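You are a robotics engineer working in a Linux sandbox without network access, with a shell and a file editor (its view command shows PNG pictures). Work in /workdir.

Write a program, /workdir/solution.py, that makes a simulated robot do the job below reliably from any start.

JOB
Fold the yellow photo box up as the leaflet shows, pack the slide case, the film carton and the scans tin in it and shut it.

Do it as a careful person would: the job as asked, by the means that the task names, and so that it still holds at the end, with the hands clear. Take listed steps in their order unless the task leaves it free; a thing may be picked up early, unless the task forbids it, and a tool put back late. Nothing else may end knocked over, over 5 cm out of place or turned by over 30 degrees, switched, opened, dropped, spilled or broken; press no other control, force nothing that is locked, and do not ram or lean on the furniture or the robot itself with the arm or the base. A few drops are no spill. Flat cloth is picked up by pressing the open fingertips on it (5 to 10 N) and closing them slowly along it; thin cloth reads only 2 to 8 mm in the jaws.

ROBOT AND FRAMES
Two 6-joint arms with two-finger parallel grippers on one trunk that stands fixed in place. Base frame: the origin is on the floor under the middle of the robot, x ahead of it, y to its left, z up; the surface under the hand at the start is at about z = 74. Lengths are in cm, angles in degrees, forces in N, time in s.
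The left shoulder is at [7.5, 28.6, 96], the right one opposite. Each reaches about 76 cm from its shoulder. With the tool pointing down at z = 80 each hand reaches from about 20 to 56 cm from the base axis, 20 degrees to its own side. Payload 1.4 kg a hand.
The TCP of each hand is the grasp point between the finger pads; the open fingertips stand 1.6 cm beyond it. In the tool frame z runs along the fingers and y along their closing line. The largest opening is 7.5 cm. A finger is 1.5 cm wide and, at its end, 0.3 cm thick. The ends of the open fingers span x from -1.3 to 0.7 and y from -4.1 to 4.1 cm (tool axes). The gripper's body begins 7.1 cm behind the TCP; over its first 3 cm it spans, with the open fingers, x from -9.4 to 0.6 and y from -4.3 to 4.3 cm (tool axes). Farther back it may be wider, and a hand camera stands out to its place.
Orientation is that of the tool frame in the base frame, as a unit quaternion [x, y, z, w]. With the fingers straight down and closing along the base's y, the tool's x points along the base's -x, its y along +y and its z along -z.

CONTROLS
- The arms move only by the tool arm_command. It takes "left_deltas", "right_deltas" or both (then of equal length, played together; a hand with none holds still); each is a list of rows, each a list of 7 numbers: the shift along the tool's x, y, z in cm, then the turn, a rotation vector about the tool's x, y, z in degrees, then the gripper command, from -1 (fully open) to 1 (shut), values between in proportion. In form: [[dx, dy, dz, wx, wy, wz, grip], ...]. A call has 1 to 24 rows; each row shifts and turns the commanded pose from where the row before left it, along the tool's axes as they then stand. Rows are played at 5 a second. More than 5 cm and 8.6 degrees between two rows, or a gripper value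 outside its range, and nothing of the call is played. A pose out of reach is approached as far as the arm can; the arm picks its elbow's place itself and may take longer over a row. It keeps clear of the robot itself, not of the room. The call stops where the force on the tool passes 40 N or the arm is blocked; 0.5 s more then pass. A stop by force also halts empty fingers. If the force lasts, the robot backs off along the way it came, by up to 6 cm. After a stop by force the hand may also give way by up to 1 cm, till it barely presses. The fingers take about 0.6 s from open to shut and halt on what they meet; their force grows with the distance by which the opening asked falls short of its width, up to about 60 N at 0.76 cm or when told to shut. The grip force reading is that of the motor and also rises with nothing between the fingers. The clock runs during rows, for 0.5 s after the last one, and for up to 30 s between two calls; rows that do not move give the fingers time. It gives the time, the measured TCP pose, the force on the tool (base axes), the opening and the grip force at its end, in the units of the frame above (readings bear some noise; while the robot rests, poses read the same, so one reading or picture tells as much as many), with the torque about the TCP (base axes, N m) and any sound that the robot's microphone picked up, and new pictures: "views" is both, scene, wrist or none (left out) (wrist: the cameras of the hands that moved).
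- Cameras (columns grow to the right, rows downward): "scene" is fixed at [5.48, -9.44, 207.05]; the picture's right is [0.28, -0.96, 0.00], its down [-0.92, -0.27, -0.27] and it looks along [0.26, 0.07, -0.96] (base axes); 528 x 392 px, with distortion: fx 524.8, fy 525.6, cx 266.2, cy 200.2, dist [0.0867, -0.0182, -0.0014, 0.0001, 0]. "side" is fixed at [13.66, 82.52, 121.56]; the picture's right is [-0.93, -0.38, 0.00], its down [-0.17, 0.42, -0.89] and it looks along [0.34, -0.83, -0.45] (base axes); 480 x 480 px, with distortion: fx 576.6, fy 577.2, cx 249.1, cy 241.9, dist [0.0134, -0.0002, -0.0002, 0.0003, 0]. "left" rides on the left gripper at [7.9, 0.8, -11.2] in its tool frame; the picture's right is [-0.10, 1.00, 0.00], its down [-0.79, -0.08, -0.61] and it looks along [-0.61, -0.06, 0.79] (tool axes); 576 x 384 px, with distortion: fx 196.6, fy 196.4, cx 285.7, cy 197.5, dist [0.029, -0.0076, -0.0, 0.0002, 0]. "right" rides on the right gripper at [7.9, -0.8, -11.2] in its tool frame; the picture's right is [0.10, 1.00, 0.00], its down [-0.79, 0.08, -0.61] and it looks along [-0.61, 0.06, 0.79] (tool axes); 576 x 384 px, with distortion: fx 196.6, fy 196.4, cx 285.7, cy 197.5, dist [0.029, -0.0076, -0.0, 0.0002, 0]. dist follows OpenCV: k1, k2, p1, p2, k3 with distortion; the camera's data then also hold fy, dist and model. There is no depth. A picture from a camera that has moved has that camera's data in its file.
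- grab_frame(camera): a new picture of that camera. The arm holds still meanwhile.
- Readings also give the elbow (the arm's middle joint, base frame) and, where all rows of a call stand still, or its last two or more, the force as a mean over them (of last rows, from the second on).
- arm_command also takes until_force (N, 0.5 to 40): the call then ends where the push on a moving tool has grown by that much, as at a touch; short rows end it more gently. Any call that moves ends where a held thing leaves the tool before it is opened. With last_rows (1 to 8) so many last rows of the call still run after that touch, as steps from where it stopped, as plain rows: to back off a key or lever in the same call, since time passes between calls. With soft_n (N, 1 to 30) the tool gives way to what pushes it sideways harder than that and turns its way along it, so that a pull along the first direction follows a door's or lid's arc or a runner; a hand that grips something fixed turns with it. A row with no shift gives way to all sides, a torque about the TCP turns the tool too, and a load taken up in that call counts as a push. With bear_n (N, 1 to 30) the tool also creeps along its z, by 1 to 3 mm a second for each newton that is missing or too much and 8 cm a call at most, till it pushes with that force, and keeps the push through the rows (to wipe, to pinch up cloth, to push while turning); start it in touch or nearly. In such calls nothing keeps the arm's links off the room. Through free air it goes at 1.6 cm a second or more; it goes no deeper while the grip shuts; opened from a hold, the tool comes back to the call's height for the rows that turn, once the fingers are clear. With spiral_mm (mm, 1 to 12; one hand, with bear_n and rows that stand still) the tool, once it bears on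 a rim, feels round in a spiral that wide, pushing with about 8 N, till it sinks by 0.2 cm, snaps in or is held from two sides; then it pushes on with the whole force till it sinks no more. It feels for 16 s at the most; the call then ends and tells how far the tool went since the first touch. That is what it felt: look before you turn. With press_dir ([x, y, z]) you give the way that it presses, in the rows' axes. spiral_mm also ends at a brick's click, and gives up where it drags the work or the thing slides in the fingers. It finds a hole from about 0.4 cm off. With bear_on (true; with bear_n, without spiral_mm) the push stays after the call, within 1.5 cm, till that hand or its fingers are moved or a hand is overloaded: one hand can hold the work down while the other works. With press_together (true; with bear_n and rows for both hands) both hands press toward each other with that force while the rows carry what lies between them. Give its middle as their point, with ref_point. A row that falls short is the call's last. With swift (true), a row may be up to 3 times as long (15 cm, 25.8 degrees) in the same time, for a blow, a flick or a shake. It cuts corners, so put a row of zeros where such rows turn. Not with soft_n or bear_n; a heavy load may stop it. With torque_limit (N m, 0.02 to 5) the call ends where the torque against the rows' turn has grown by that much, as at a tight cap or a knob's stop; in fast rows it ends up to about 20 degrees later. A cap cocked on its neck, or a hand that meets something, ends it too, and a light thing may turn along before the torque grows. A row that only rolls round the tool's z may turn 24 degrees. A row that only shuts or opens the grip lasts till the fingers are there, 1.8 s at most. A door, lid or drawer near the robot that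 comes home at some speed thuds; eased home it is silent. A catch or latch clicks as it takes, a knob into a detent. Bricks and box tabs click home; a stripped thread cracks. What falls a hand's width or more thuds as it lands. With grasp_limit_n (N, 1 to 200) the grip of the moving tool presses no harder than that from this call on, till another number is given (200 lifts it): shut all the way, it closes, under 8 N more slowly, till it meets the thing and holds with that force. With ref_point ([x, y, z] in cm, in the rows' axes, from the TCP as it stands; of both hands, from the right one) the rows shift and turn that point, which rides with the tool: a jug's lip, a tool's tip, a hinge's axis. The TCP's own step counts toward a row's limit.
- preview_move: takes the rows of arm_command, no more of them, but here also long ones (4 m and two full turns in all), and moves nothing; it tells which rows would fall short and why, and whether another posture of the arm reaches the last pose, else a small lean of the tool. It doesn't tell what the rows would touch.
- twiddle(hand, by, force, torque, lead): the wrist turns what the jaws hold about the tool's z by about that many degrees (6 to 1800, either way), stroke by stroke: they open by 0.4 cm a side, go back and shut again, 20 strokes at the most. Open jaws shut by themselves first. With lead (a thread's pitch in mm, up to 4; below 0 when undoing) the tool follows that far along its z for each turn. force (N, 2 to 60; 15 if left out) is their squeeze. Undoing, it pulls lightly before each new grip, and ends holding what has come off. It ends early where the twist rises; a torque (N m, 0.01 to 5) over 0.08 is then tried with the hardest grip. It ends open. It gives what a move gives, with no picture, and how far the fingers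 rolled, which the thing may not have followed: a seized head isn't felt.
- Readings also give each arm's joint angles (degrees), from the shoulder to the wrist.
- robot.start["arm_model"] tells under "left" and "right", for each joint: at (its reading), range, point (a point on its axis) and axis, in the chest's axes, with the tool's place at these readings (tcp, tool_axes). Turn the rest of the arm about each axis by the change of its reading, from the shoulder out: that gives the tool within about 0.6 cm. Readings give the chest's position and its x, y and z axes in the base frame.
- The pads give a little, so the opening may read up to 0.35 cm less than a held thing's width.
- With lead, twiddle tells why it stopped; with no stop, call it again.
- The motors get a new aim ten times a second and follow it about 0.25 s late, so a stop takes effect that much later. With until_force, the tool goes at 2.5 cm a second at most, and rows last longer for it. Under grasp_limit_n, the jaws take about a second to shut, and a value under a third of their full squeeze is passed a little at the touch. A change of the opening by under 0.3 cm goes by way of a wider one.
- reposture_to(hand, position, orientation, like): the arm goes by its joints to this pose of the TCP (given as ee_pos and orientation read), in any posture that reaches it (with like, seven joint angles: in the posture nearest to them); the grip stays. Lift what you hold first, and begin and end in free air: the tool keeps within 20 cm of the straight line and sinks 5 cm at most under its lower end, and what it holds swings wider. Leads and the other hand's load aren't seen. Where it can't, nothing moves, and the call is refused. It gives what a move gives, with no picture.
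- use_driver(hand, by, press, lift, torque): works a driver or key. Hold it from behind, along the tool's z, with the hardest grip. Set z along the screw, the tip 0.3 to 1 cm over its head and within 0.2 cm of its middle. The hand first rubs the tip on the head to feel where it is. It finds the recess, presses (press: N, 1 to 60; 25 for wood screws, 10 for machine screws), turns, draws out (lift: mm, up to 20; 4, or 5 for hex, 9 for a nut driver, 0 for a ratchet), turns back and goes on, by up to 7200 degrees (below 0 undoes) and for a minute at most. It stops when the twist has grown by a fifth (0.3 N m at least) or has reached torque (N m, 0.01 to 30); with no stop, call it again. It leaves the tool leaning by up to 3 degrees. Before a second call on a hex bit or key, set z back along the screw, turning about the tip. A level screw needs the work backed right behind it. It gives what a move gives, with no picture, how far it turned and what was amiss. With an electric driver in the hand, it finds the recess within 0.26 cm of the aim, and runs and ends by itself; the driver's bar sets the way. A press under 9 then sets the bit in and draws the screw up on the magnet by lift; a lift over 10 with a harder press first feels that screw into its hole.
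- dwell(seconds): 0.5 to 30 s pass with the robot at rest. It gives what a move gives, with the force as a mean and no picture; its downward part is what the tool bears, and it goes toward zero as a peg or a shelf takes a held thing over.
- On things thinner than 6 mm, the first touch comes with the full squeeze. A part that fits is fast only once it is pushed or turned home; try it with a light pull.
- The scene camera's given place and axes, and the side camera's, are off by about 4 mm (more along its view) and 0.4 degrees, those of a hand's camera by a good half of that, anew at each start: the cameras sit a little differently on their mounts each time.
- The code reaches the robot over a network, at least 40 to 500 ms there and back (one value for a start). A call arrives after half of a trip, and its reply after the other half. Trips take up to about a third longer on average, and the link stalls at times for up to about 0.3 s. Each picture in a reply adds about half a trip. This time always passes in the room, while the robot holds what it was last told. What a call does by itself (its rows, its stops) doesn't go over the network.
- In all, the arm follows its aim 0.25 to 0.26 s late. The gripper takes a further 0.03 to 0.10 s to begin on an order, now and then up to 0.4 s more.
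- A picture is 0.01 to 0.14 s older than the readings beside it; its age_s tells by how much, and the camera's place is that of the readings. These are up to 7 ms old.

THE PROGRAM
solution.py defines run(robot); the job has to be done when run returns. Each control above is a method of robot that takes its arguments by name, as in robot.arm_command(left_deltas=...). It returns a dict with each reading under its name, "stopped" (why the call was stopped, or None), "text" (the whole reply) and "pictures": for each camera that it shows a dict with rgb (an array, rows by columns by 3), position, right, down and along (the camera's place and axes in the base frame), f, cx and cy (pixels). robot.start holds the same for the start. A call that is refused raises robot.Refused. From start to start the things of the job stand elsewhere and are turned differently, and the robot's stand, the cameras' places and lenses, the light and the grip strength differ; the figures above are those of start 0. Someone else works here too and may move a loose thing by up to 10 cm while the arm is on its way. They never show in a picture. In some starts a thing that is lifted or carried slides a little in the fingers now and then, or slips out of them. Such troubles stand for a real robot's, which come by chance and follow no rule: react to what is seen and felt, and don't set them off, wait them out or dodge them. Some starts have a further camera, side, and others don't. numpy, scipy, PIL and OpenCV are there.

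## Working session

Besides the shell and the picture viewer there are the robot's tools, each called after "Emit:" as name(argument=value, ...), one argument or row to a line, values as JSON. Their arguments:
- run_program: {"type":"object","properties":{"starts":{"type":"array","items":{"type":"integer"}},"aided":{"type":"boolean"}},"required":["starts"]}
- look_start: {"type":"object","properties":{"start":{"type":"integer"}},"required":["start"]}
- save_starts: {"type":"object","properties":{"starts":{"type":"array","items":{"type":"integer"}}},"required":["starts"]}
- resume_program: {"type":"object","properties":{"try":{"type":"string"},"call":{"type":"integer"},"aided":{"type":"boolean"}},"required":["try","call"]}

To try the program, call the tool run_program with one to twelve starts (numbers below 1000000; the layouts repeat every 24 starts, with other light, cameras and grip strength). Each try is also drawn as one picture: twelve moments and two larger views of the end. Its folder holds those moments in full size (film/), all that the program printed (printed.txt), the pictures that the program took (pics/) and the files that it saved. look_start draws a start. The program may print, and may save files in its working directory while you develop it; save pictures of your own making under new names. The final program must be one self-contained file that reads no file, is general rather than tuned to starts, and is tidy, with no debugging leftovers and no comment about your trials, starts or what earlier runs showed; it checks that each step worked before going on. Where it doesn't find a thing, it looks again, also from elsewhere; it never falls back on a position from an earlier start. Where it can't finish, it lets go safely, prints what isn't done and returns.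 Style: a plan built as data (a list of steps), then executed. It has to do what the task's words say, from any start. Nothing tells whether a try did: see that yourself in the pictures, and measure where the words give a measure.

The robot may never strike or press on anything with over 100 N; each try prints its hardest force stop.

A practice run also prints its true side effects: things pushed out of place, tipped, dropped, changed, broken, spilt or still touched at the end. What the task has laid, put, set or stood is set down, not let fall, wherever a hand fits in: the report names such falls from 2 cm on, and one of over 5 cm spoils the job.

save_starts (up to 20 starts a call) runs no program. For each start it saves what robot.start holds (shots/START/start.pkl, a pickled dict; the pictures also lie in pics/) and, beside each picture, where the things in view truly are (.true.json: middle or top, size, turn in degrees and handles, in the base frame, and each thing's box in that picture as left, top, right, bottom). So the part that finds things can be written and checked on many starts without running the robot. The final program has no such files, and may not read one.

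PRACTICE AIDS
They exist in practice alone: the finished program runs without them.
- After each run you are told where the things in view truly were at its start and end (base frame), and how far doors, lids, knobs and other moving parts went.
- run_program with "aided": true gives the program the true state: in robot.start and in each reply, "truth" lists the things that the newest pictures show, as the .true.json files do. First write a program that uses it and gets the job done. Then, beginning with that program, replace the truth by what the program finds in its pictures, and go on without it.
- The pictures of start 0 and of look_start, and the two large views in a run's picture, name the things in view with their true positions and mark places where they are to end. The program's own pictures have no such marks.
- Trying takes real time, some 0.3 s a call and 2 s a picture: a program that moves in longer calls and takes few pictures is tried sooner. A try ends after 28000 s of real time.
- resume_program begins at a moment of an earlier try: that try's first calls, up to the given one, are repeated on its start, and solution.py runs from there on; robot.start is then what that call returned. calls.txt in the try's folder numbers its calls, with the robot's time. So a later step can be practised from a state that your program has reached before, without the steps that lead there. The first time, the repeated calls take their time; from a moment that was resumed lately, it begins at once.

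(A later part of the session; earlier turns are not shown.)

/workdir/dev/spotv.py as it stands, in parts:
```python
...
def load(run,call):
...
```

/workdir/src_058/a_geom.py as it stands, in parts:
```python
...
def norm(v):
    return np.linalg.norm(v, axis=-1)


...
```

```bash
cd /workdir; cat src/g_job.py; cat src/h_run.py
```

```text
# ---------------------------------------------------------------- the robot at the table
AXES = np.arange(25, 54, 1.5), np.arange(-20, 29, 2.0), np.arange(-45, 61, 5.0)
PLACES = grid(*AXES)          # where the box may be slid to
MIDST = np.array([38, 5, 0])  # where the two arms work together best
ANYWHERE = (40, 10, 0), (22.5, 30, 56)  # the middle and the span of the places where the box may lie
HANDY = np.array([35, -27, 0])  # where the right hand picks things up best
LOOKOUTS = [('right', (32, -28, 100)), ('right', (48, -15, 98)), ('left', (42, 15, 100))]
BEARABLE = 9                  # the highest cost at which a stroke is still tried


class Worker:
    """Looks, gets about and moves the fingers along strokes."""

    def __init__(self, robot):
        self.robot = robot
        self.belief = Belief(robot.start)
        self.arms = Arms(robot, self.belief)
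        self.things, self.table, self.leaflet = make_things(), None, None
        self.holding, self.away = None, Z
        self.letdowns = []   # places of the box that did not serve once it was there

    # ----- looking
    def angle(self, hinge):
        return self.belief[hinge][0]

    def view(self, name):
        view = View(name, self.robot.grab_frame(camera=name)['pictures'][name], self.belief.mounts[name])
        self.belief.expect((name, 'play'), 0)
        view.eye, view.axes = self.belief.camera(view)
        for hand in HANDS:
            view.hide(self.arms.spheres(hand), RADII + (0.6 if hand == name else 1.5))
            if hand != name:
                pivots = chain(hand, self.arms.joints(hand))[0]
                view.hide(np.vstack([np.linspace(pivots[i], pivots[i + 1], 7) for i in (1, 2)]), np.full(14, 6.5))
        if name == 'scene':
            view.hide_block(BEAM[0], BEAM[1] + 0.5)
        return view

    def look(self, name, *hinges):
        """Brings the estimate of the box up to date from one camera; the named hinges may be anywhere."""
        view = self.view(name)
        if not (self.belief.fit(view, hinges) or self.refit(view, hinges, self.belief['box'], (12.5, 12.5, 32))
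                or name == 'scene' and self.refit(view, hinges, *ANYWHERE)):
            raise Failed('the box was not seen')
        view.eye, view.axes = self.belief.camera(view)
        return view

    def refit(self, view, hinges, middle, span):
        """Searches a view for the box within a span of places; tells whether it was found."""
        kept = self.belief.x.copy(), self.belief.cov.copy()
        self.belief.expect('box', find_box(view, self.belief.angles(), middle, span), [1.2, 1.2, 4])
        if self.belief.fit(view, hinges):
            return True
        self.belief.x, self.belief.cov = kept
        return False

    def look_round(self, *hinges):
        """Looks for the box from above and, failing that, through the hands' cameras."""
        for name, p in [('scene', None), *LOOKOUTS]:
            if p:
                self.go(name, np.array(p, float), DOWN)
                self.arms.wait(0.5)
            try:
                return self.look(name, *hinges)
            except Failed:
                continue
            finally:
                if p:
                    self.park(name)
        raise Failed('the box was not found')

    def watch(self, view):
        """Brings the places of the loose things up to date from a view; those that it does not show stay as they are."""
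        colours, loose = Colours(view, self.things), self.loose()
        options = [[(None, 0.55)] + [(place, merit) for place, merit in thing.candidates(colours)
                                     if merit > 0.55 and self.table.outside(place) < 6 and self.leaflet_gap(place) > 0]
                   for thing in loose]

        def merit(choice):
            places = [place[:2] for place, _ in choice if place is not None]
            return sum(merit for _, merit in choice) - 9 * sum(norm(a - b) < 3 for a, b in combinations(places, 2))

        for thing, (place, _) in zip(loose, max(product(*options), key=merit)):
            if place is not None:
                thing.place = place

    def search(self, things):
        """Looks for things from above and then through the hands' cameras, until all of them are seen."""
        for thing in things:
            thing.place = None
        for hand in HANDS:
            self.park(hand)
        self.watch(self.view('scene'))
        for hand, p in LOOKOUTS:
            if any(thing.place is None for thing in things):
                self.go(hand, np.array(p, float), DOWN)
                self.arms.wait(0.5)
                self.watch(self.view(hand))
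                self.park(hand)
        for thing in things:
            if thing.place is None:
                raise Failed(f'the {thing.name} was not found')

    def survey(self):
        """Finds the box, the table, the leaflet and the things."""
        views = [self.view(hand) for hand in HANDS]
        for hand in HANDS:
            self.arms.swing(hand, PARK[hand])
        views.insert(0, self.view('scene'))
        first = next((view for view in views if self.refit(view, (), *ANYWHERE)), None)
        if not first:
            raise Failed('the box was not found')
        for view in views:
            if view is not first:
                self.belief.fit(view)
            view.eye, view.axes = self.belief.camera(view)
        self.table, (p, R) = find_table(views[0], self.belief['box']), self.belief.box()
        card = p + self.card(parts=['face'])[::3] @ R.T
        for view in views:
            view.hide(card, np.full(len(card), 2.0))
        self.leaflet = find_leaflet(views, self.table, p)
        self.search(self.things)

    # ----- what stands about
    def loose(self):
        return [thing for thing in self.things if thing.packed is None]

    def leaflet_gap(self, points):
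        """How far points lie from the leaflet, seen from above."""
        local = (points[..., :2] - self.leaflet[:2]) @ turn(Z, self.leaflet[2])[:2, :2]
        return np.maximum(-local[..., 0], abs(local[..., 1]) - 22)

    def card(self, angles=None, skip=(), parts=('face', 'rim')):
        """Points of the card in the box frame, with some hinges at other angles."""
        poses = panel_poses({**self.belief.angles(), **(angles or {})})
        return np.vstack([card_points(poses, part, [n for n in PANELS if n == 'base' or n not in skip]) for part in parts])

    def body(self, thing, box=None):
        """Points of a thing in the room."""
        if thing.packed is None:
            return np.zeros((0, 3)) if thing.place is None else thing.at(thing.place, thing.body)
        p, R = box or self.belief.box()
        return p + thing.at(thing.packed, thing.body, CARD - TABLE) @ R.T

    def room(self, skip=(), states=(None,), box=None, slack=0.0):
        """What stands about, without the panels and things to skip, with the card in each of some states."""
        p, R = box = box or self.belief.box()
        card = np.vstack([self.card(angles, skip) for angles in states])
        leaflet = leaflet_face(np.linspace(-22, 22, 30)[:, None], np.linspace(0, 1.03, 20)) - X
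        points = [p + card[card[:, 2] > 0.9] @ R.T, frame(self.leaflet)[0] + leaflet @ frame(self.leaflet)[1].T]
        return Room(self.arms, np.vstack(points + [self.body(thing, box) for thing in self.things if thing not in skip]), slack)

    # ----- getting about
    def route(self, hand, q):
        """The postures that lead to q, by a detour where the straight way is not clear, and how much room they lack."""
        room, other, start = self.room(), self.arms.spheres(OTHER[hand]), self.arms.joints(hand)

        def raised(joints, height):
            p, R = tool_pose(hand, joints)
            return joints_for(hand, p + height * Z, R)[0]

        def clearance(route):
            ways = np.vstack([np.linspace(a, b, 12) for a, b in zip(route, route[1:])])
            spheres = arm_spheres(hand, joints_for(hand, *self.belief.true_pose(hand, ways))[0], self.arms.gap(hand))
            gaps = np.minimum(np.minimum(room.gap(spheres), arms_gap(spheres, other) - 1), spheres[..., 2].min(1) - TABLE - 1)
            last = len(gaps) - 1
            wanted = np.interp(np.arange(last + 1), [0, 4, last - 4, last], [gaps[0] - 0.3, 2, 2, gaps[last] - 0.3])
            return (gaps - np.minimum(wanted, 2)).min()

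        ups = [(raised(start, height), raised(q, height)) for height in (5, 10, 16)]
        detours = [[]] + [way for a, b in ups for way in ([(a + b) / 2], [a], [b], [a, b])]
        detours += [[PARK[hand]]] + [[a, PARK[hand], b] for a, b in ups]
        routes = [[start, *detour, q] for detour in sorted(detours, key=len)
                  if all(joints_for(hand, *tool_pose(hand, v))[1] > 1 for v in detour)]
        best = next((route for route in routes if clearance(route) >= 0), None) or max(routes, key=clearance)
        return best[1:], -clearance(best)

    def travel(self, hand, q):
        """Takes the arm to a posture; the other arm makes way where it must and can."""
        (route, lack), other = self.route(hand, q), OTHER[hand]
        if lack > 0.5 and other != self.holding and abs(self.arms.joints(other) - PARK[other]).max() > 5:
            aside, lack_aside = self.route(other, PARK[other])
            if lack_aside < lack:
                for posture in aside:
                    self.arms.swing(other, posture)
                route, _ = self.route(hand, q)
        for posture in route:
            self.arms.swing(hand, posture)

    def go(self, hand, p, R):
        self.belief.expect((hand, 'play'), 0)
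        self.travel(hand, self.belief.reading_for(hand, p, R))

    def park(self, hand):
        if abs(self.arms.joints(hand) - PARK[hand]).max() > 5:
            self.travel(hand, PARK[hand])

    def make_way(self, hand, spheres):
        """Parks the hand if it is near where the other arm is going to be."""
        if arms_gap(self.arms.spheres(hand), spheres) < 6:
            self.park(hand)

    def withdraw(self):
        """Lets go of everything and takes both hands away."""
        self.let_go()
        self.arms.leaning.clear()
        for hand in HANDS:
            if self.arms.pose(hand)[0][2] < TABLE + 9:
                if self.arms.gap(hand) > 0.2:
                    self.arms.grip(hand, min(self.arms.gap(hand) + 2, OPEN), rows=4)
                self.arms.shift(hand, 8 * Z, speed=6)
        for hand in sorted(HANDS, key=lambda hand: -HANDS[hand] * self.arms.pose(hand)[0][1]):
            self.park(hand)

    def recover(self):
        """Takes the hands away and finds the box and the loose things anew."""
        self.withdraw()
        self.belief.loosen('box', [1.5, 1.5, 5])
        for name in HINGES:
            self.belief.loosen(name, 4 * (self.angle(name) > 10))
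        self.look_round(*[wall for wall in ('front wall', 'back wall') if 10 < self.angle(wall) < 80])
        self.search(self.loose())

    # ----- holding the box and working on it
    def hold(self, hand, holds, which):
        """Keeps the box in place for the other hand."""
        (p, R), away = holds.poses(self.belief.box(), which), self.belief.box()[1] @ holds.away
        self.make_way(OTHER[hand], arm_spheres(hand, joints_for(hand, p + np.outer([0, 7], away), R)[0], holds.gap))
        self.go(hand, p + 7 * away, R)
        self.arms.grip(hand, holds.gap, rows=3, grasp_limit_n=25)
        if holds.touched:
            self.confirm(hand)
            p, R = holds.poses(self.belief.box(), which)
            self.arms.settle(hand, p + 2 * away, R)
        self.arms.follow(hand, [p + away, p], [R, R], speed=12)
        self.holding, self.away = hand, away
        if holds.push:
            stopped = self.arms.follow(hand, p, R, pushes=self.belief.box()[1] @ holds.push, points=p + R @ (TIP * Z), rest=1)
            self.arms.leaning.add(hand)
        else:
            stopped = self.arms.bear(hand, 17)
        if stopped:
            raise Failed('the box could not be held')

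    def let_go(self):
        if self.holding:
            hand, self.holding = self.holding, None
            self.arms.shift(hand, 9 * self.away, speed=15)
            self.arms.leaning.discard(hand)

    def confirm(self, hand):
        """Looks whether the box is about where the hand went for it."""
        before = self.belief['box'].copy()
        self.look(hand)
        if norm((self.belief['box'] - before) / [3, 3, 9]) > 1:
            raise Failed('the box has moved')

    def consider(self, stroke, box, skip=(), angles=None, held=None):
        """The best choice of hand, stance and hold for a stroke; held gives the spheres of a hand that holds already."""
        (p, R, tips), gaps, costs = stroke.poses(box, stroke.ways, stroke.stances), stroke.ways[:, 4], stroke.stance_costs(box)
        room = self.room([*stroke.touched, *skip], [angles], box)
        if stroke.press is not None:
            return min((choose(p, R, gaps, costs + self.arms.crowding(hand, p, R, gaps, tips, 19), room, hands=[hand])
                        for hand in HANDS), key=lambda choice: choice[0])
        task = p, R, gaps, costs, room
        if held is not None:
            return choose(*task, lambda hand: ([0], np.zeros(1), held[None, None]), set(stroke.hands) - {self.holding})
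        if not stroke.holds:
            return choose(*task, hands=stroke.hands)
        states = [{**(angles or {}), **later} for later in ({}, *stroke.later)]
        holds, room = stroke.holds, self.room([*stroke.holds.touched, *skip], states, box)
        p, R = holds.poses(box)
        return choose(*task, lambda hand: postures(hand, p[:, None], R[:, None], holds.gap, holds.costs, room), stroke.hands)

    def supported(self, stroke, places):
        """Whether the table is under the box and the fingertips that bear on it."""
        p, R = frame(places)
        return self.table.outside(p[..., None, :] + stroke.feet() @ transposed(R)).max(-1) < 0

    def within_reach(self, stroke, skip=()):
        """Gives the choice for a stroke with the box where it is."""
        choice = self.consider(stroke, self.belief.box(), skip)
        if choice[0] > BEARABLE or not self.supported(stroke, self.belief['box']):
            raise OutOfReach(stroke)
        return choice

    def take_stance(self, stroke):
        """Lets one hand hold the box if the stroke needs it, and brings the other over the stroke's start."""
        box, cost, which = self.belief.box(), np.inf, None
        if self.holding and stroke.holds and norm(stroke.holds.poses(box)[0] - self.arms.pose(self.holding)[0]).min() < 2:
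            cost, hand, i, spheres, _ = self.consider(stroke, box, held=self.arms.spheres(self.holding))
        if cost > 3:
            self.let_go()
            cost, hand, i, spheres, which = self.within_reach(stroke)
        stroke.hand, stroke.stance = hand, stroke.stances[i]
        if which is not None:
            self.hold(OTHER[hand], stroke.holds, which)
        elif not self.holding:
            self.make_way(OTHER[hand], spheres)
        self.come_over(stroke)

    def come_over(self, stroke):
        p, R, _ = stroke.poses(self.belief.box(), stroke.ways[0])
        self.go(stroke.hand, p[0], R[0])
        self.arms.grip(stroke.hand, stroke.ways[0, 4], rows=3, grasp_limit_n=30)
        self.confirm(stroke.hand)

    def course(self, stroke, ways, pushes=None, gaps=None, at=0 * Z):
        """What the arms need to follow ways; pushes are (along, out, up) in N, at so far from the fingertip."""
        box, ways = self.belief.box(), np.atleast_2d(ways)
        p, R, tips = stroke.poses(box, ways)
        if pushes is not None:
            pushes = np.broadcast_to(pushes, tips.shape) @ (box[1] @ stroke.axes).T
        return stroke.hand, p, R, ways[:, 4] if gaps is None else gaps, pushes, tips + box[1] @ stroke.axes @ at

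    def trace(self, stroke, ways, pushes=None, gaps=None, at=0 * Z, **options):
        """Takes the fingers through ways."""
        return self.arms.follow(*self.course(stroke, ways, pushes, gaps, at), **options)

    def approach(self, stroke, way):
        p, R, _ = stroke.poses(self.belief.box(), way)
        if self.arms.settle(stroke.hand, p[0], R[0], way[4]):
            self.arms.shun(stroke.hand)
            raise Failed(f'the {stroke.hand} hand met something on its way')

    def insist(self, stroke, way, push, **options):
        """Pushes on toward a way until the fingertip is there; gives the push that it took."""
        push = np.array(push, float)
        for _ in range(3):
            self.trace(stroke, way, push, rest=1, **options)
            miss = way[:3] - self.way(stroke, way[5])[:3]
            if miss @ unit(push) < 0.25:
                break
            push += np.clip(3 * miss, -2, 2)
        return push

    def set_down(self, stroke, way):
        """Lowers the fingertips until they bear on the card or the table."""
        self.trace(stroke, way + [0, 0, 1, 0, 0, 0])
        for height in (0.5, 0.15, -0.1, -0.35, -0.6):
            stopped = self.trace(stroke, way + [0, 0, height, 0, 0, 0], speed=3, rest=1)
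            if stopped or self.arms.force(stroke.hand)[2] > 7:
                break

    def way(self, stroke, finger):
        return stroke.way_of(self.belief.box(), self.arms.pose(stroke.hand), self.arms.gap(stroke.hand), finger)


# ---------------------------------------------------------------- the plan
class Step:
    """What to do, the stroke that has to be within reach for it, and the angles that it leaves."""

    def __init__(self, words, action, args, stroke, leaves):
        self.words, self.action, self.args, self.stroke, self.leaves = words, action, args, stroke, leaves


def fold_step(name, enough, most, words=None):
    return Step(words or f'fold the {name} up', Job.fold, (name, enough, most), fold_stroke(name, enough), {name: enough + 6})


def make_plan(job):
    """The steps in the leaflet's order; of the two sides, the one that is easier to reach comes first."""
    sides = [fold_step(side, 79, 144) for side in ('right side', 'left side')]
    sides.sort(key=lambda step: min(job.consider(step.stroke, job.belief.box(), job.things)[0], 20)
               + 20 * (not job.supported(step.stroke, job.belief['box'])))
    ears = [f'{side} {end} ear' for end in ('back', 'front') for side in ('left', 'right')]
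    return [
        *sides,
        fold_step('inner wall', 14, 144, 'lift the edge of the inner wall'),
        *[Step(f'turn the {ear} in', Job.tuck, (ear,), tuck_stroke(ear), {ear: 88}) for ear in ears],
        Step('fold the front wall up', Job.raise_front, (), raise_stroke(), {'front wall': 46}),
        *[Step(f'set the {side} upright', Job.nudge, (side,), nudge_stroke(side), {}) for side in ('left side', 'right side')],
        Step('roll the inner wall over the ears', Job.roll_front, (), roll_stroke(), ROLLED),
        fold_step('left wing', 88, 155), fold_step('right wing', 88, 155), fold_step('flap', 45, 108),
        Step('fold the back wall up', Job.raise_back, (), lift_stroke(), {'back wall': 38}),
        *[Step(f'pack the {thing.name}', Job.pack, (thing,), pack_stroke(), {}) for thing in job.things],
        Step('shut the lid', Job.shut, (), shut_stroke(), {})]


def carry_out(job, steps):
    """Does the first of the steps; where it fails, looks at everything anew and tries again."""
    step, trouble = steps[0], None
    for _ in range(12):
        try:
            if isinstance(trouble, OutOfReach):
                job.relocate([Step(step.words, step.action, step.args, trouble.stroke, step.leaves), *steps[1:]])
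            elif trouble:
                job.recover()
            return step.action(job, *step.args)
        except Failed as error:
            trouble = error
    raise trouble


def run(robot):
    job, plan = Job(robot), None
    try:
        job.survey()
        plan = make_plan(job)
        while plan:
            carry_out(job, plan)
            plan.pop(0)
        print('The box is folded, packed and shut.')
    except (Failed, robot.Refused) as error:
        print(f'Stopped: {error}. Not done:', '; '.join(step.words for step in plan) if plan else 'the whole job')
    try:
        job.withdraw()
    except (Failed, robot.Refused) as error:
        print(f'The hands could not be taken all the way back: {error}')
```

```bash
cd /workdir; cat dev/aid.py | head -90; ls runs/058_start100/pics | awk -F_ '$1>=380 && $1<=500' | grep png | tr '\n' ' '; ls runs/058_start100/pics | grep png | wc -l; ls runs/058_start100 | grep -v 'view_\|prior_'
```

```text
# ======== development hooks
import traceback,sys,base64,zlib
STATE=None; AID=False; STOP=None; VERB=True
def tplace(t): return np.array([*t['centre'][:2],t['yaw']])
def restore(tap):
    S=[pickle.loads(zlib.decompress(base64.b64decode(v))) for v in STATE]
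    cam=lambda st:0
    st=min(S,key=lambda st:abs(st.get('t',0)-tap.start.get('time_s',0))); tap.n=st['n']; tap.T={**st['T'],**tap.T}
    job=Job.__new__(Job); job.away=Z; job.__dict__.update(st['job']); job.robot=tap; job.belief=Belief.__new__(Belief); job.belief.__dict__.update(st['belief'])
    job.arms=Arms.__new__(Arms); job.arms.__dict__.update(st['arms'],robot=tap,belief=job.belief,reading=tap.start if 'left_ee_pos' in tap.start else tap.dwell(seconds=.5))
    job.things=make_things()
    for t in job.things: t.place,t.packed=st['things'][t.name]
    job.table=Outline.__new__(Outline); job.table.sides=st['table']
    return job,st['left']
def dump(job,left):
    st=dict(belief=job.belief.__dict__,arms={k:v for k,v in job.arms.__dict__.items() if k not in('robot','belief','reading')},job={k:v for k,v in job.__dict__.items() if k not in('robot','belief','arms','things','stroke','table')},
            things={t.name:(t.place,t.packed) for t in job.things},table=job.table.sides,T=job.robot.T,n=job.robot.n,left=left,t=job.arms.reading['time_s'])
    open(f'state_{job.robot.n}_{left[0].replace(" ","_") if left else "end"}.pkl','wb').write(pickle.dumps(st)); job.robot.save()
def attach(tap,job):
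    job.stroke=None
    def hook(name,k,r):
        B=job.belief
        if 'left_ee_pos' not in r or (name=='reposture_to' and not r['stopped']): return
        mv=[x for x in HANDS if x+'_deltas' in k]; mv=[x for x in mv if len(mv)==1 or np.any(np.array(k[x+'_deltas'])[:,:6])] or mv; h=k.get('hand') or (mv[0] if mv else job.stroke.hand if job.stroke and job.stroke.hand else 'left'); p,R=B.box()
        def at(h): return B.true_pose(h,joints_for(h,np.array(r[h+'_ee_pos']),Rotation.from_quat(r[h+'_orientation']).as_matrix())[0])
        P,Q=at(h); g=r[h+'_finger_gap']; F=np.array(r[h+'_contact_force'])@R; s=job.stroke
        if s is not None and s.hand==h and s.stance is not None: a=s.way_of((p,R),(P,Q),g,-1); b=s.way_of((p,R),(P,Q),g,1); txt=f'a{a[0]:.1f} I{f1(a[1:3])}'+(f' O{f1(b[1:3])}' if g>.3 else '')+f' r{a[3]:.0f} F{f0(F@s.axes)}'
        else: txt=f1((P+Q@[0,0,TIP]-p)@R)+' F'+f0(F)
        txt=h[0]+' '+txt+f' g{g:.1f}'
        if job.arms.leaning: o=OTHER[h]; P,Q=at(o); txt+=' / '+f1((P+Q@[0,0,TIP]-p)@R)+f0(np.array(r[o+'_contact_force'])@R)
        extra=[l for l in r['text'].split('\n') if not l.startswith(('left_','right_','time_s','chest','left joints','right joints','stops so far','hardest press')) and 'as much as was asked' not in l]
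        if extra and ('bear_n' not in k or r['stopped']): txt+=' !'+' | '.join(extra)[:110]
        log(tap.n,txt,tap.changes())
    tap.hook=hook
def f0(v): return '['+' '.join(f'{x:.0f}' for x in v)+']'
def wrap(K,n,pre=None,post=None):
    f=getattr(K,n)
    def g(s,*a,**k):
        t=_time.process_time(); x=pre(s,*a) if pre else None
        r=f(s,*a,**k)
        if post: post(s,r,x if x is not None else _time.process_time()-t,*a)
        return r
    setattr(K,n,g)
def _pre_look(s,name,*hs):
    B=s.belief; pickle.dump((B.__dict__,hs,{h:(s.arms.joints(h),s.arms.gap(h)) for h in HANDS},name),open(f'prior_{s.robot.n+1}.pkl','wb')); return B['box'].copy(),B.angles()
def _post_look(s,v,x,name,*hs):
    B=s.belief; T=s.robot.T; a=B.angles(); b0,a0=x; b=T.get('yellow photo box')
    log(s.robot.n,'look',name,'moved',f1(B['box']-b0),*(['err',f1(B['box']-tplace(b))] if b else []),sum(v[0] for v in B.seen.values()),*[f"{SHORT[n]}:{a0[n]:.0f}>{a[n]:.0f}"+(f"({T[n]['now']:.0f})" if n in T else '') for n in a if (n in T and abs(a[n]-T[n]['now'])>4.5) or abs(a[n]-a0[n])>4],s.robot.changes())
    if AID:
        for n in a:
            if n in T: B.expect(n,T[n]['now'],1)
def _things(s): return ' '.join(t.name[:2]+(f1(t.place) if t.place is not None else '?')+(f"e{f1((t.place-tplace(s.robot.T[t.name])+[0,0,90])%[1e3,1e3,180]-[0,0,90] if 0 else np.r_[t.place[:2]-tplace(s.robot.T[t.name])[:2],(t.place[2]-s.robot.T[t.name]['yaw']+90)%180-90])}" if t.place is not None and t.name in s.robot.T else '') for t in s.things if t.packed is None)
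wrap(Worker,'look',_pre_look,_post_look)
wrap(Worker,'view',lambda s,name:pickle.dump((s.belief.__dict__,{h:(s.arms.joints(h),s.arms.gap(h)) for h in HANDS},name,[(t.place,t.packed) for t in s.things]),open(f'view_{s.robot.n+1}.pkl','wb')))
wrap(Worker,'come_over',lambda s,k:(setattr(s,'stroke',k),log('  stance',k.hand,k.stance,s.holding or ''))[0])
wrap(Worker,'within_reach',post=lambda s,r,t,*a:log('  cost %.1f %.1fs'%(r[0],t)))
wrap(Worker,'search',post=lambda s,r,t,*a:log('* things',_things(s)))
wrap(Worker,'survey',post=lambda s,r,t:log('* box',f1(s.belief['box']),'leaflet',f1(s.leaflet),'edge',[int(next((x for x in range(10,60) if s.table.outside(np.array([x,y]))<0),0)) for y in (-25,0,25)],'%.0fs'%t))
wrap(Worker,'recover',lambda s:(log('* RECOVER',LAST[-1:]),setattr(s,'stroke',None))[0])
wrap(Belief,'decide',post=lambda s,r,t,*a:log('* decide',r,*[f'{SHORT[n]}={s[n][0]:.0f}' for n in list(a[1][0])[:3]],getattr(s,'merits','')))
wrap(Mover,'find_place',post=lambda s,r,t,*a:log('* place',f0(r),'%.0fs'%t))
wrap(Mover,'carry',post=lambda s,r,t,*a:log('* carried',f1(s.belief['box'])))
wrap(Mover,'drag',lambda s,*a:(log('* drag',f1(a[1])),setattr(s,'stroke',None))[0])
wrap(Mover,'spot',post=lambda s,r,t,*a:log('* spot',_things(s) if a[1].packed is None else ''))
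wrap(Mover,'plan_transfer',lambda s,*a:setattr(s,'stroke',None),lambda s,r,t,th,tg,c,fl:log('* pack' if fl else '* aside',th.name,r[0],r[0] and f1(s.in_box_frame(r[2]) if fl else r[2]),r[3],r[0] and 'tilt %.0f skew %.0f'%(np.degrees(np.arccos(-r[1][1][2,2])),r[1][2])))
class Halt(Exception): pass
LAST=[]
def _fi(s,*a): Exception.__init__(s,*a); LAST.append(a[0])
Failed.__init__=_fi
wrap(Job,'hold_ajar',post=lambda s,r,t,k,*a:log('* ajar lift %.2f'%k.lift))
_co=carry_out
def carry_out(job,steps):
    job.stroke=None; dump(job,[s.words for s in steps]); T=job.robot.T
    log('==',steps[0].words,'call',job.robot.n,'t=%.0f'%job.arms.reading['time_s'],*[f"{SHORT[n]}={T[n]['now']:.0f}" for n in SHORT if n in T and abs(T[n]['now'])>3 and VERB])
    if STOP and STOP in steps[0].words: raise Halt()
    _co(job,steps)
_run,_Job=run,Job
def run(robot):
    global Job,make_plan
    tap=Tap(robot)
    if STATE:
        job,left=restore(tap); _Job.survey=lambda s:None; mp=make_plan
        def make_plan(j): P={s.words:s for s in mp(j)}; return [P[w] for w in left if w in P]
    else: job=_Job(tap)
    attach(tap,job)
    class Job(_Job):
        def __new__(c,r): return job
    try: _run(tap)
    except Halt: pass
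    except Exception: log('* CRASH',traceback.format_exc()[-900:]); print('CRASH')
389_right.png 392_scene.png 395_right.png 400_right.png 403_left.png 410_left.png 418_left.png 425_left.png 434_left.png 439_left.png 448_left.png 457_left.png 466_left.png 474_left.png 485_left.png 490_left.png 498_left.png 166
calls.txt
film
film.png
log.txt
pics
printed.txt
rec.pkl
solution.py
state_151_lift_the_edge_of_the_inner_wall.pkl
state_191_turn_the_left_back_ear_in.pkl
state_203_turn_the_right_back_ear_in.pkl
state_210_turn_the_left_front_ear_in.pkl
state_225_turn_the_right_front_ear_in.pkl
state_275_fold_the_front_wall_up.pkl
state_289_set_the_left_side_upright.pkl
state_301_set_the_right_side_upright.pkl
state_315_roll_the_inner_wall_over_the_ears.pkl
state_344_fold_the_left_wing_up.pkl
state_388_fold_the_right_wing_up.pkl
state_437_fold_the_flap_up.pkl
state_472_fold_the_back_wall_up.pkl
state_507_pack_the_slide_case.pkl
state_527_pack_the_film_carton.pkl
state_6_fold_the_right_side_up.pkl
state_89_fold_the_left_side_up.pkl
```

```bash
cd /workdir; python3 - <<'E'
import pickle,numpy as np
np.set_printoptions(suppress=True,precision=2,linewidth=200)
rec=pickle.load(open('runs/058_start100/rec.pkl','rb'))
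for n in range(548,580):
    (name,k),r=rec[n]
    t=r.get('truth') or []
    if isinstance(t,dict): t=t['things']
    T={x['name']:x for x in t}
    print(n,name,k.get('camera'),r['time_s'] if 'time_s' in r else '',r.get('right_ee_pos'),r.get('stopped'),[(m,T[m]['centre'],T[m]['yaw'],T[m]['tilt']) for m in ('slide case','film carton','yellow photo box') if m in T])
E
```

```text
548 arm_command None 1103.0 [40.02, -25.51, 77.65] None [('slide case', [38.8, 3.9, 75.4], -98.0, 0), ('film carton', [40.6, -25.2, 75.9], -154.0, 0), ('yellow photo box', [42.5, 2.8, 74.1], -9.0, 0)]
549 arm_command None 1108.5 [45.47, 6.79, 85.4] None [('slide case', [38.8, 3.9, 75.4], -98.0, 0), ('film carton', [46.3, 5.6, 81.5], 171.0, 6), ('yellow photo box', [42.5, 2.8, 74.1], -9.0, 0)]
550 grab_frame right  None None [('slide case', [38.8, 3.9, 75.4], -98.0, 0), ('film carton', [46.3, 5.5, 81.5], 171.0, 6), ('yellow photo box', [42.5, 2.8, 74.1], -9.0, 0)]
551 arm_command None 1110.7 [45.26, 6.75, 83.43] None [('slide case', [38.8, 3.9, 75.4], -98.0, 0), ('film carton', [46.2, 5.4, 79.4], 171.0, 6), ('yellow photo box', [42.5, 2.8, 74.1], -9.0, 0)]
552 arm_command None 1112.0 [45.57, 6.95, 83.71] None [('slide case', [38.8, 3.9, 75.4], -98.0, 0), ('film carton', [46.5, 5.7, 79.7], 171.0, 5), ('yellow photo box', [42.5, 2.8, 74.1], -9.0, 0)]
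553 arm_command None 1115.3 [45.2, 6.81, 80.02] stopped in row 12 (right hand): the force on the tool changed by as much as was asked; the commanded pose now lies on the row's line, as far along as the tool got [('slide case', [38.8, 3.9, 75.4], -98.0, 0), ('film carton', [46.2, 5.7, 76.2], 171.0, 0), ('yellow photo box', [42.5, 2.8, 74.1], -9.0, 0)]
554 arm_command None 1116.6 [45.23, 6.75, 79.92] None [('slide case', [38.8, 3.9, 75.4], -98.0, 0), ('film carton', [46.2, 5.7, 76.2], 171.0, 0), ('yellow photo box', [42.5, 2.8, 74.1], -9.0, 0)]
555 dwell None 1118.0 [45.22, 6.76, 79.91] None [('slide case', [38.8, 3.9, 75.4], -98.0, 0), ('film carton', [46.2, 5.7, 76.2], 171.0, 0), ('yellow photo box', [42.5, 2.8, 74.1], -9.0, 0)]
556 arm_command None 1119.1 [45.54, 6.99, 80.98] None [('slide case', [38.8, 3.9, 75.4], -98.0, 0), ('film carton', [46.5, 5.9, 77.2], 171.0, 0), ('yellow photo box', [42.5, 2.8, 74.1], -9.0, 0)]
557 arm_command None 1120.3 [46.1, 6.94, 80.96] None [('slide case', [38.8, 3.9, 75.4], -98.0, 0), ('film carton', [47.0, 5.8, 77.2], 171.0, 0), ('yellow photo box', [42.5, 2.8, 74.1], -9.0, 0)]
558 arm_command None 1121.6 [46.06, 7.2, 80.94] None [('slide case', [38.8, 3.9, 75.4], -98.0, 0), ('film carton', [47.1, 5.9, 77.2], 171.0, 0), ('yellow photo box', [42.5, 2.8, 74.1], -9.0, 0)]
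559 arm_command None 1123.4 [46.15, 7.2, 80.27] stopped in row 4 (right hand): the force on the tool changed by as much as was asked; the commanded pose now lies on the row's line, as far along as the tool got [('slide case', [38.8, 3.9, 75.4], -98.0, 0), ('film carton', [47.2, 6.0, 76.5], 171.0, 0), ('yellow photo box', [42.5, 2.9, 74.1], -9.0, 0)]
560 arm_command None 1124.8 [45.95, 7.01, 79.91] None [('slide case', [38.8, 3.9, 75.4], -98.0, 0), ('film carton', [47.0, 5.8, 76.2], 171.0, 0), ('yellow photo box', [42.5, 2.9, 74.1], -9.0, 0)]
561 dwell None 1126.2 [45.96, 7.02, 79.91] None [('slide case', [38.8, 3.9, 75.4], -98.0, 0), ('film carton', [47.0, 5.8, 76.2], 171.0, 0), ('yellow photo box', [42.5, 2.9, 74.1], -9.0, 0)]
562 arm_command None 1127.9 [46.01, 7.0, 79.96] stopped in row 4 (right hand): the force on the tool changed by as much as was asked; the commanded pose now lies on the row's line, as far along as the tool got [('slide case', [38.8, 3.9, 75.4], -98.0, 0), ('film carton', [47.0, 5.8, 76.2], 171.0, 0), ('yellow photo box', [42.6, 2.9, 74.1], -9.0, 0)]
563 arm_command None 1129.2 [45.91, 7.09, 79.83] None [('slide case', [38.8, 3.9, 75.4], -98.0, 0), ('film carton', [47.0, 5.8, 76.2], 171.0, 0), ('yellow photo box', [42.6, 2.9, 74.1], -9.0, 0)]
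564 dwell None 1130.6 [45.92, 7.1, 79.83] None [('slide case', [38.8, 3.9, 75.4], -98.0, 0), ('film carton', [47.0, 5.8, 76.2], 171.0, 0), ('yellow photo box', [42.6, 2.9, 74.1], -9.0, 0)]
565 arm_command None 1131.6 [45.88, 7.3, 80.38] None [('slide case', [38.8, 3.9, 75.4], -98.0, 0), ('film carton', [46.8, 6.1, 76.5], 171.0, 1), ('yellow photo box', [42.6, 2.9, 74.1], -9.0, 0)]
566 arm_command None 1133.0 [45.36, 7.86, 80.52] None [('slide case', [38.8, 3.9, 75.4], -98.0, 0), ('film carton', [46.4, 6.5, 76.7], 171.0, 1), ('yellow photo box', [42.6, 2.9, 74.1], -9.0, 0)]
567 arm_command None 1134.3 [45.47, 7.85, 80.95] None [('slide case', [38.8, 3.9, 75.4], -98.0, 0), ('film carton', [46.6, 6.6, 77.1], 171.0, 1), ('yellow photo box', [42.6, 2.9, 74.1], -9.0, 0)]
568 arm_command None 1135.5 [45.5, 7.64, 80.79] None [('slide case', [38.8, 3.9, 75.4], -98.0, 0), ('film carton', [46.5, 6.4, 77.0], 171.0, 1), ('yellow photo box', [42.6, 2.9, 74.1], -9.0, 0)]
569 arm_command None 1137.2 [45.46, 7.64, 80.06] stopped in row 4 (right hand): the force on the tool changed by as much as was asked; the commanded pose now lies on the row's line, as far along as the tool got [('slide case', [38.8, 3.9, 75.4], -98.0, 0), ('film carton', [46.5, 6.4, 76.2], 171.0, 1), ('yellow photo box', [42.6, 2.9, 74.1], -9.0, 0)]
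570 arm_command None 1138.5 [45.45, 7.63, 79.92] None [('slide case', [38.8, 3.9, 75.4], -98.0, 0), ('film carton', [46.5, 6.4, 76.2], 171.0, 1), ('yellow photo box', [42.6, 2.9, 74.1], -9.0, 0)]
571 dwell None 1139.9 [45.47, 7.63, 79.92] None [('slide case', [38.8, 3.9, 75.4], -98.0, 0), ('film carton', [46.5, 6.4, 76.2], 171.0, 1), ('yellow photo box', [42.6, 2.9, 74.1], -9.0, 0)]
572 arm_command None 1141.0 [45.71, 7.63, 80.65] None [('slide case', [38.8, 3.9, 75.4], -98.0, 0), ('film carton', [46.6, 6.5, 76.7], 171.0, 0), ('yellow photo box', [42.6, 2.9, 74.1], -9.0, 0)]
573 arm_command None 1142.2 [45.86, 6.95, 80.67] None [('slide case', [38.8, 3.9, 75.4], -98.0, 0), ('film carton', [46.8, 5.8, 76.7], 172.0, 0), ('yellow photo box', [42.6, 2.9, 74.1], -9.0, 0)]
574 arm_command None 1143.5 [45.86, 7.16, 81.05] None [('slide case', [38.8, 3.9, 75.4], -98.0, 0), ('film carton', [46.9, 5.9, 77.1], 172.0, 1), ('yellow photo box', [42.6, 2.9, 74.1], -9.0, 0)]
575 arm_command None 1144.8 [45.71, 6.99, 80.91] None [('slide case', [38.8, 3.9, 75.4], -98.0, 0), ('film carton', [46.7, 5.8, 77.0], 172.0, 0), ('yellow photo box', [42.6, 2.9, 74.1], -9.0, 0)]
576 arm_command None 1146.5 [45.63, 6.82, 85.24] None [('slide case', [38.8, 3.9, 75.4], -98.0, 0), ('film carton', [46.6, 5.6, 81.3], 172.0, 0), ('yellow photo box', [42.6, 2.9, 74.1], -9.0, 0)]
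577 arm_command None 1151.2 [40.14, -25.56, 85.07] None [('slide case', [36.8, -19.1, 75.4], -107.0, 0), ('film carton', [40.8, -25.1, 81.6], -153.0, 2), ('yellow photo box', [40.3, -21.2, 74.1], -18.0, 0)]
578 arm_command None 1152.7 [40.92, -25.17, 83.64] None [('slide case', [36.7, -19.3, 75.4], -107.0, 0), ('film carton', [41.1, -25.0, 80.2], -152.0, 21), ('yellow photo box', [40.3, -21.3, 74.2], -18.0, 0)]
579 arm_command None 1153.9 [40.61, -25.62, 83.18] None [('slide case', [36.6, -19.9, 75.4], -110.0, 0), ('film carton', [40.7, -25.7, 79.8], -153.0, 28), ('yellow photo box', [40.1, -22.2, 74.2], -21.0, 0)]
```

```bash
cd /workdir; cat > /tmp/slip.py <<'E'
import pickle,numpy as np,glob,sys
from scipy.spatial.transform import Rotation
np.set_printoptions(suppress=True,precision=1,linewidth=200)
tot=0
for f in sorted(glob.glob('runs/0[45]*_start*/rec.pkl')):
    try: rec=pickle.load(open(f,'rb'))
    except Exception as e: continue
    held={}
    for n,((name,k),r) in enumerate(rec):
        if 'left_ee_pos' not in r: continue
        t=r.get('truth') or []
        if isinstance(t,dict): t=t['things']
        T={x['name']:x for x in t}
        for h in('left','right'):
            p=np.array(r[h+'_ee_pos']); R=Rotation.from_quat(r[h+'_orientation']).as_matrix()
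            if k.get('grasp_limit_n')==22 and h+'_deltas' in k:
                c=[(np.linalg.norm(np.array(T[m]['centre'])-p),m) for m in('slide case','film carton','scans tin') if m in T]
                if c and min(c)[0]<6:
                    m=min(c)[1]; held[h]=[m,(np.array(T[m]['centre'])-p)@R,r[h+'_finger_gap'],0,n]; tot+=1
            elif h in held and held[h][0] in T:
                m,o,g,_,n0=held[h]
                if r[h+'_finger_gap']>g+0.5: del held[h]; continue
                d=(np.array(T[m]['centre'])-p)@R-o
                if np.linalg.norm(d)>1.0 and not held[h][3]:
                    held[h][3]=1; print(f.split('/')[1],n,n-n0,h,m,'tool',d,'room',R@d,'gap',g,r[h+'_finger_gap'],'tilt',T[m]['tilt'],r['stopped'] and r['stopped'][:70])
print(tot)
E
python3 /tmp/slip.py
```

```text
046_start12 148 1 right slide case tool [-1.9  0.8  4.9] room [-0.   2.1 -4.9] gap 5.46 3.16 tilt 0 stopped in row 10 (right hand): the held thing left the tool; the comm
046_start12 162 2 right slide case tool [1.6 0.2 4.7] room [-0.8  1.6 -4.7] gap 5.46 3.12 tilt 0 stopped in row 10 (right hand): the held thing left the tool; the comm
046_start12 506 4 right scans tin tool [-0.4  0.6 -0.8] room [0.1 0.7 0.8] gap 4.82 4.82 tilt 2 None
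046_start4 427 2 right slide case tool [ 1.  -0.4  0.2] room [ 0.3 -0.9 -0.4] gap 5.46 5.46 tilt 1 None
046_start4 450 1 right film carton tool [0.9 0.4 1.4] room [-0.2  0.3 -1.7] gap 3.76 3.7 tilt 3 None
046_start4 464 1 right film carton tool [-0.1 -1.   0.3] room [ 0.1 -1.  -0.2] gap 3.76 3.76 tilt 0 None
046_start4 483 1 right scans tin tool [0.9 0.6 0.2] room [ 0.2 -1.1 -0.2] gap 4.85 4.85 tilt 0 None
048_start25 467 1 right film carton tool [-0.1 -1.   0.4] room [ 0.3 -0.9 -0.4] gap 3.76 3.76 tilt 1 None
048_start25 481 1 right scans tin tool [ 1.5 -0.3  0.1] room [ 0.4 -1.4 -0.5] gap 4.83 4.83 tilt 0 None
048_start27 519 1 right slide case tool [-1.   0.1  0.2] room [-0.   1.   0.2] gap 5.43 5.43 tilt 1 None
048_start29 153 1 right slide case tool [ 0.1  1.9 -0.2] room [-0.2  1.9  0.1] gap 5.46 5.46 tilt 0 None
048_start29 381 1 right slide case tool [ 1.7 -1.   0.1] room [ 0.7 -1.8 -0.4] gap 5.46 5.46 tilt 0 None
048_start29 397 1 right film carton tool [-0.4 -1.6  0.2] room [ 0.6 -1.6 -0.2] gap 3.76 3.76 tilt 0 None
048_start29 411 1 right scans tin tool [ 2.1 -0.2  1.1] room [ 0.8 -2.1 -0.8] gap 4.83 4.83 tilt 0 None
048_start32 525 4 left scans tin tool [-0.6 -1.  -0.1] room [ 0.6 -1.   0.1] gap 5.18 5.18 tilt 25 None
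048_start39 480 2 right slide case tool [-0.3  0.5  1. ] room [-0.5  0.4 -1. ] gap 5.45 5.43 tilt 2 None
049_start34 460 4 right scans tin tool [0.6 0.  2. ] room [-0.  -0.3 -2.1] gap 4.85 2.15 tilt 0 stopped in row 9 (right hand): the held thing left the tool; the comma
049_start42 401 1 right slide case tool [ 1.3 -0.4 -0.1] room [ 0.5 -1.3 -0.1] gap 5.46 5.46 tilt 1 None
049_start42 415 1 right film carton tool [-0.2 -1.2  0. ] room [ 0.3 -1.1 -0. ] gap 3.74 3.74 tilt 0 None
049_start43 74 1 right film carton tool [-5.2  0.7  4.7] room [-0.1  4.9 -5. ] gap 3.75 1.38 tilt 0 stopped in row 12 (right hand): the held thing left the tool; the comm
049_start43 413 1 right slide case tool [-0.7  0.7  0.2] room [-0.5  0.9 -0.2] gap 5.46 5.46 tilt 0 None
049_start43 428 1 right film carton tool [ 0.5  1.3 -0.3] room [-0.9  1.1  0. ] gap 3.75 3.75 tilt 1 None
049_start44 416 2 right slide case tool [ 1.1 -0.1  0. ] room [ 0.2 -1.1 -0.2] gap 5.45 5.45 tilt 0 None
049_start44 447 2 right scans tin tool [1.  0.1 0. ] room [-0.  -1.  -0.2] gap 4.88 4.88 tilt 0 None
049_start47 463 5 right slide case tool [ 1.1 -0.2  0. ] room [ 0.3 -1.  -0.3] gap 5.45 5.45 tilt 0 stopped in row 13 (right hand): the force on the tool changed by as mu
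049_start47 475 2 right film carton tool [-0.5 -0.9  0.7] room [ 0.7 -0.9 -0.5] gap 3.75 3.75 tilt 1 None
049_start47 494 4 right scans tin tool [ 0.9 -0.5  0.3] room [ 0.6 -0.8 -0.4] gap 4.85 4.85 tilt 0 stopped in row 13 (right hand): the force on the tool changed by as mu
052_start49 414 1 right film carton tool [-0.  -0.9  0.5] room [ 0.2 -0.9 -0.5] gap 3.74 3.74 tilt 0 None
052_start49 429 1 right scans tin tool [ 1.3 -0.4  0.2] room [ 0.3 -1.2 -0.4] gap 4.86 4.86 tilt 0 None
052_start50 248 1 right slide case tool [-1.5  4.3  5.3] room [ 1.3  4.1 -5.5] gap 5.46 3.14 tilt 0 stopped in row 17 (right hand): the held thing left the tool; the comm
052_start50 261 1 right film carton tool [-0.3 -0.8  1.5] room [ 0.1 -0.8 -1.6] gap 3.74 3.73 tilt 1 None
052_start50 294 1 right scans tin tool [ 1.4 -0.9  0.1] room [ 0.8 -1.5 -0.2] gap 4.88 4.85 tilt 1 None
052_start50 468 1 right slide case tool [-1.6  0.5 -0. ] room [0.  1.7 0.1] gap 5.46 5.46 tilt 0 None
052_start50 486 4 right film carton tool [ 0.7  0.7 -0.3] room [-0.8  0.6 -0.1] gap 3.74 3.74 tilt 0 None
052_start50 498 1 right scans tin tool [-1.5  0.5  0. ] room [-0.5  1.5  0.3] gap 4.86 4.86 tilt 0 None
052_start51 409 2 right slide case tool [-1.   0.2  0.2] room [-0.2  0.9  0.5] gap 5.46 5.46 tilt 0 None
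052_start51 438 2 right film carton tool [ 0.6  0.8 -0. ] room [-0.4  0.8 -0.3] gap 3.76 3.76 tilt 0 None
052_start51 452 1 right scans tin tool [-1.   0.2  0.4] room [-0.1  1.1 -0.2] gap 4.86 4.86 tilt 0 None
052_start52 439 1 right slide case tool [ 0.9 -0.7  0.1] room [ 0.3 -1.  -0.2] gap 5.46 5.46 tilt 0 None
052_start52 476 1 right film carton tool [-0.3 -1.2  0.6] room [ 0.3 -1.2 -0.4] gap 3.74 3.74 tilt 1 None
052_start52 491 2 right scans tin tool [ 1.  -0.4  0.2] room [ 0.3 -1.  -0.3] gap 4.88 4.88 tilt 0 None
052_start53 137 1 right slide case tool [-0.7  2.8 -0.1] room [ 0.5  2.8 -0. ] gap 5.44 5.44 tilt 0 None
052_start53 366 1 right slide case tool [ 1.9 -2.6 -0. ] room [ 1.6 -2.8 -0.3] gap 5.48 5.48 tilt 0 None
052_start53 381 1 right film carton tool [-0.6 -2.   0.4] room [ 0.9 -1.9 -0.2] gap 3.74 3.74 tilt 0 None
052_start53 396 1 right scans tin tool [ 2.  -0.8 -0.1] room [ 0.7 -2.1 -0.2] gap 4.88 4.88 tilt 0 None
053_start78 578 1 right slide case tool [ 1.8 -7.5  7.3] room [ 1.  -7.4 -7.5] gap 5.47 2.95 tilt 0 stopped in row 10 (right hand): the held thing left the tool; the comm
053_start79 144 1 right scans tin tool [-0.5 -0.4  1.3] room [ 0.6 -0.1 -1.3] gap 4.83 4.81 tilt 0 None
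053_start81 63 1 right slide case tool [-3.1 -2.   4.4] room [ 1.4  3.1 -4.6] gap 5.46 3.08 tilt 0 stopped in row 16 (right hand): the held thing left the tool; the comm
053_start81 453 1 right slide case tool [-0.7  0.8  0.6] room [-0.9  0.7 -0.5] gap 5.46 5.46 tilt 1 None
053_start81 467 1 right film carton tool [0.8 1.3 0.2] room [-0.8  1.2 -0.6] gap 3.76 3.76 tilt 0 None
053_start90 384 1 right slide case tool [ 1.4 -0.3 -0.1] room [ 0.4 -1.3 -0.1] gap 5.46 5.46 tilt 1 None
053_start90 398 1 right film carton tool [-0.2 -1.1  0.1] room [ 0.2 -1.1 -0.1] gap 3.76 3.76 tilt 0 None
053_start90 413 1 right scans tin tool [ 1.1 -0.5  0. ] room [-0.4 -1.1 -0.4] gap 4.88 4.88 tilt 1 None
053_start91 577 1 right slide case tool [-1.1  0.3  0.3] room [-0.4  1.  -0.2] gap 5.45 5.45 tilt 0 None
053_start91 592 1 right film carton tool [ 0.5  1.4 -0.2] room [-0.9  1.2 -0. ] gap 3.75 3.75 tilt 1 None
053_start92 407 2 right slide case tool [ 1.1 -0.2  0.1] room [ 0.3 -1.  -0.3] gap 5.47 5.47 tilt 1 None
053_start92 438 2 right scans tin tool [ 1.1 -0.  -0.1] room [ 0.2 -1.1 -0.3] gap 4.9 4.9 tilt 0 None
053_start95 432 2 right film carton tool [-0.4 -0.8  0.6] room [ 0.6 -0.8 -0.4] gap 3.74 3.74 tilt 1 None
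053_start95 449 4 right scans tin tool [ 0.9 -0.4 -0. ] room [ 0.4 -0.9 -0.2] gap 4.86 4.86 tilt 0 stopped in row 13 (right hand): the force on the tool changed by as mu
057_start118 491 1 right film carton tool [-0.7 -1.2  0.7] room [ 0.9 -1.3 -0. ] gap 3.75 3.75 tilt 0 None
057_start142 460 1 right film carton tool [-0.9 -1.1  0.6] room [ 1.  -1.2  0.1] gap 3.74 3.74 tilt 1 None
058_start100 14 1 right scans tin tool [-1.7  3.1  5.1] room [ 1.8  3.2 -5. ] gap 4.86 2.89 tilt 0 stopped in row 8 (right hand): the held thing left the tool; the comma
058_start100 520 1 right slide case tool [ 0.9 -0.8  0. ] room [ 0.4 -1.1 -0.1] gap 5.45 5.45 tilt 0 None
058_start100 549 1 right film carton tool [ 0.7 -1.2  2.1] room [ 0.2 -1.2 -2.2] gap 3.74 3.7 tilt 6 None
058_start100 610 1 right film carton tool [-0.2 -1.2  0.6] room [ 0.4 -1.3 -0.3] gap 3.74 3.74 tilt 1 None
058_start106 58 1 right slide case tool [-1.7  3.8  5. ] room [ 1.6  4.  -4.8] gap 5.47 3.12 tilt 0 stopped in row 8 (right hand): the held thing left the tool; the comma
058_start106 469 1 left scans tin tool [-0.2  1.1  0.5] room [ 1.1  0.4 -0.1] gap 4.85 4.85 tilt 0 None
058_start113 454 1 right scans tin tool [1.  0.7 7.3] room [ 1.1 -0.6 -7.3] gap 4.85 2.46 tilt 0 stopped in row 8 (right hand): the held thing left the tool; the comma
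058_start115 421 1 right slide case tool [-1.   0.3  0.3] room [-0.5  0.9 -0.2] gap 5.46 5.46 tilt 1 None
058_start115 435 1 right film carton tool [ 0.   1.5 -0.4] room [-0.8  1.3  0.2] gap 3.74 3.74 tilt 1 None
058_start116 456 1 right film carton tool [ 0.2 -0.3  1.5] room [ 0.3 -0.2 -1.5] gap 3.77 3.74 tilt 2 None
058_start119 411 5 right slide case tool [1.  0.1 0. ] room [ 0.1 -1.  -0.3] gap 5.46 5.46 tilt 0 stopped in row 13 (right hand): the force on the tool changed by as mu
058_start119 423 2 right film carton tool [-0.3 -0.9  0.6] room [ 0.6 -0.8 -0.5] gap 3.75 3.75 tilt 1 None
058_start119 439 3 right scans tin tool [ 1.  -0.4  0.1] room [ 0.5 -0.9 -0.4] gap 4.87 4.87 tilt 1 None
058_start166 118 1 right scans tin tool [-0.4  1.   0.1] room [-1.1 -0.1 -0.1] gap 4.88 4.88 tilt 1 None
058_start166 538 1 right film carton tool [-0.9 -1.3  0.7] room [ 1.  -1.4  0.1] gap 3.74 3.74 tilt 1 None
058_start166 553 1 right scans tin tool [ 1.   0.2 -0.4] room [-0.3 -1.  -0.1] gap 4.88 4.88 tilt 1 None
058_start98 251 1 right scans tin tool [ 0.7 -1.2 -0. ] room [ 1.4 -0.1 -0.1] gap 4.87 4.87 tilt 0 None
058_start98 428 1 right slide case tool [-1.4  1.2  0.2] room [ 0.3  1.8 -0.1] gap 5.46 5.46 tilt 0 None
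058_start99 479 2 right slide case tool [-1.   0.3  0.3] room [-0.2  1.   0.4] gap 5.48 5.48 tilt 0 None
058_start99 508 1 right scans tin tool [-1.   0.6  0.1] room [-0.2  1.1  0.1] gap 4.87 4.87 tilt 0 None
305
```

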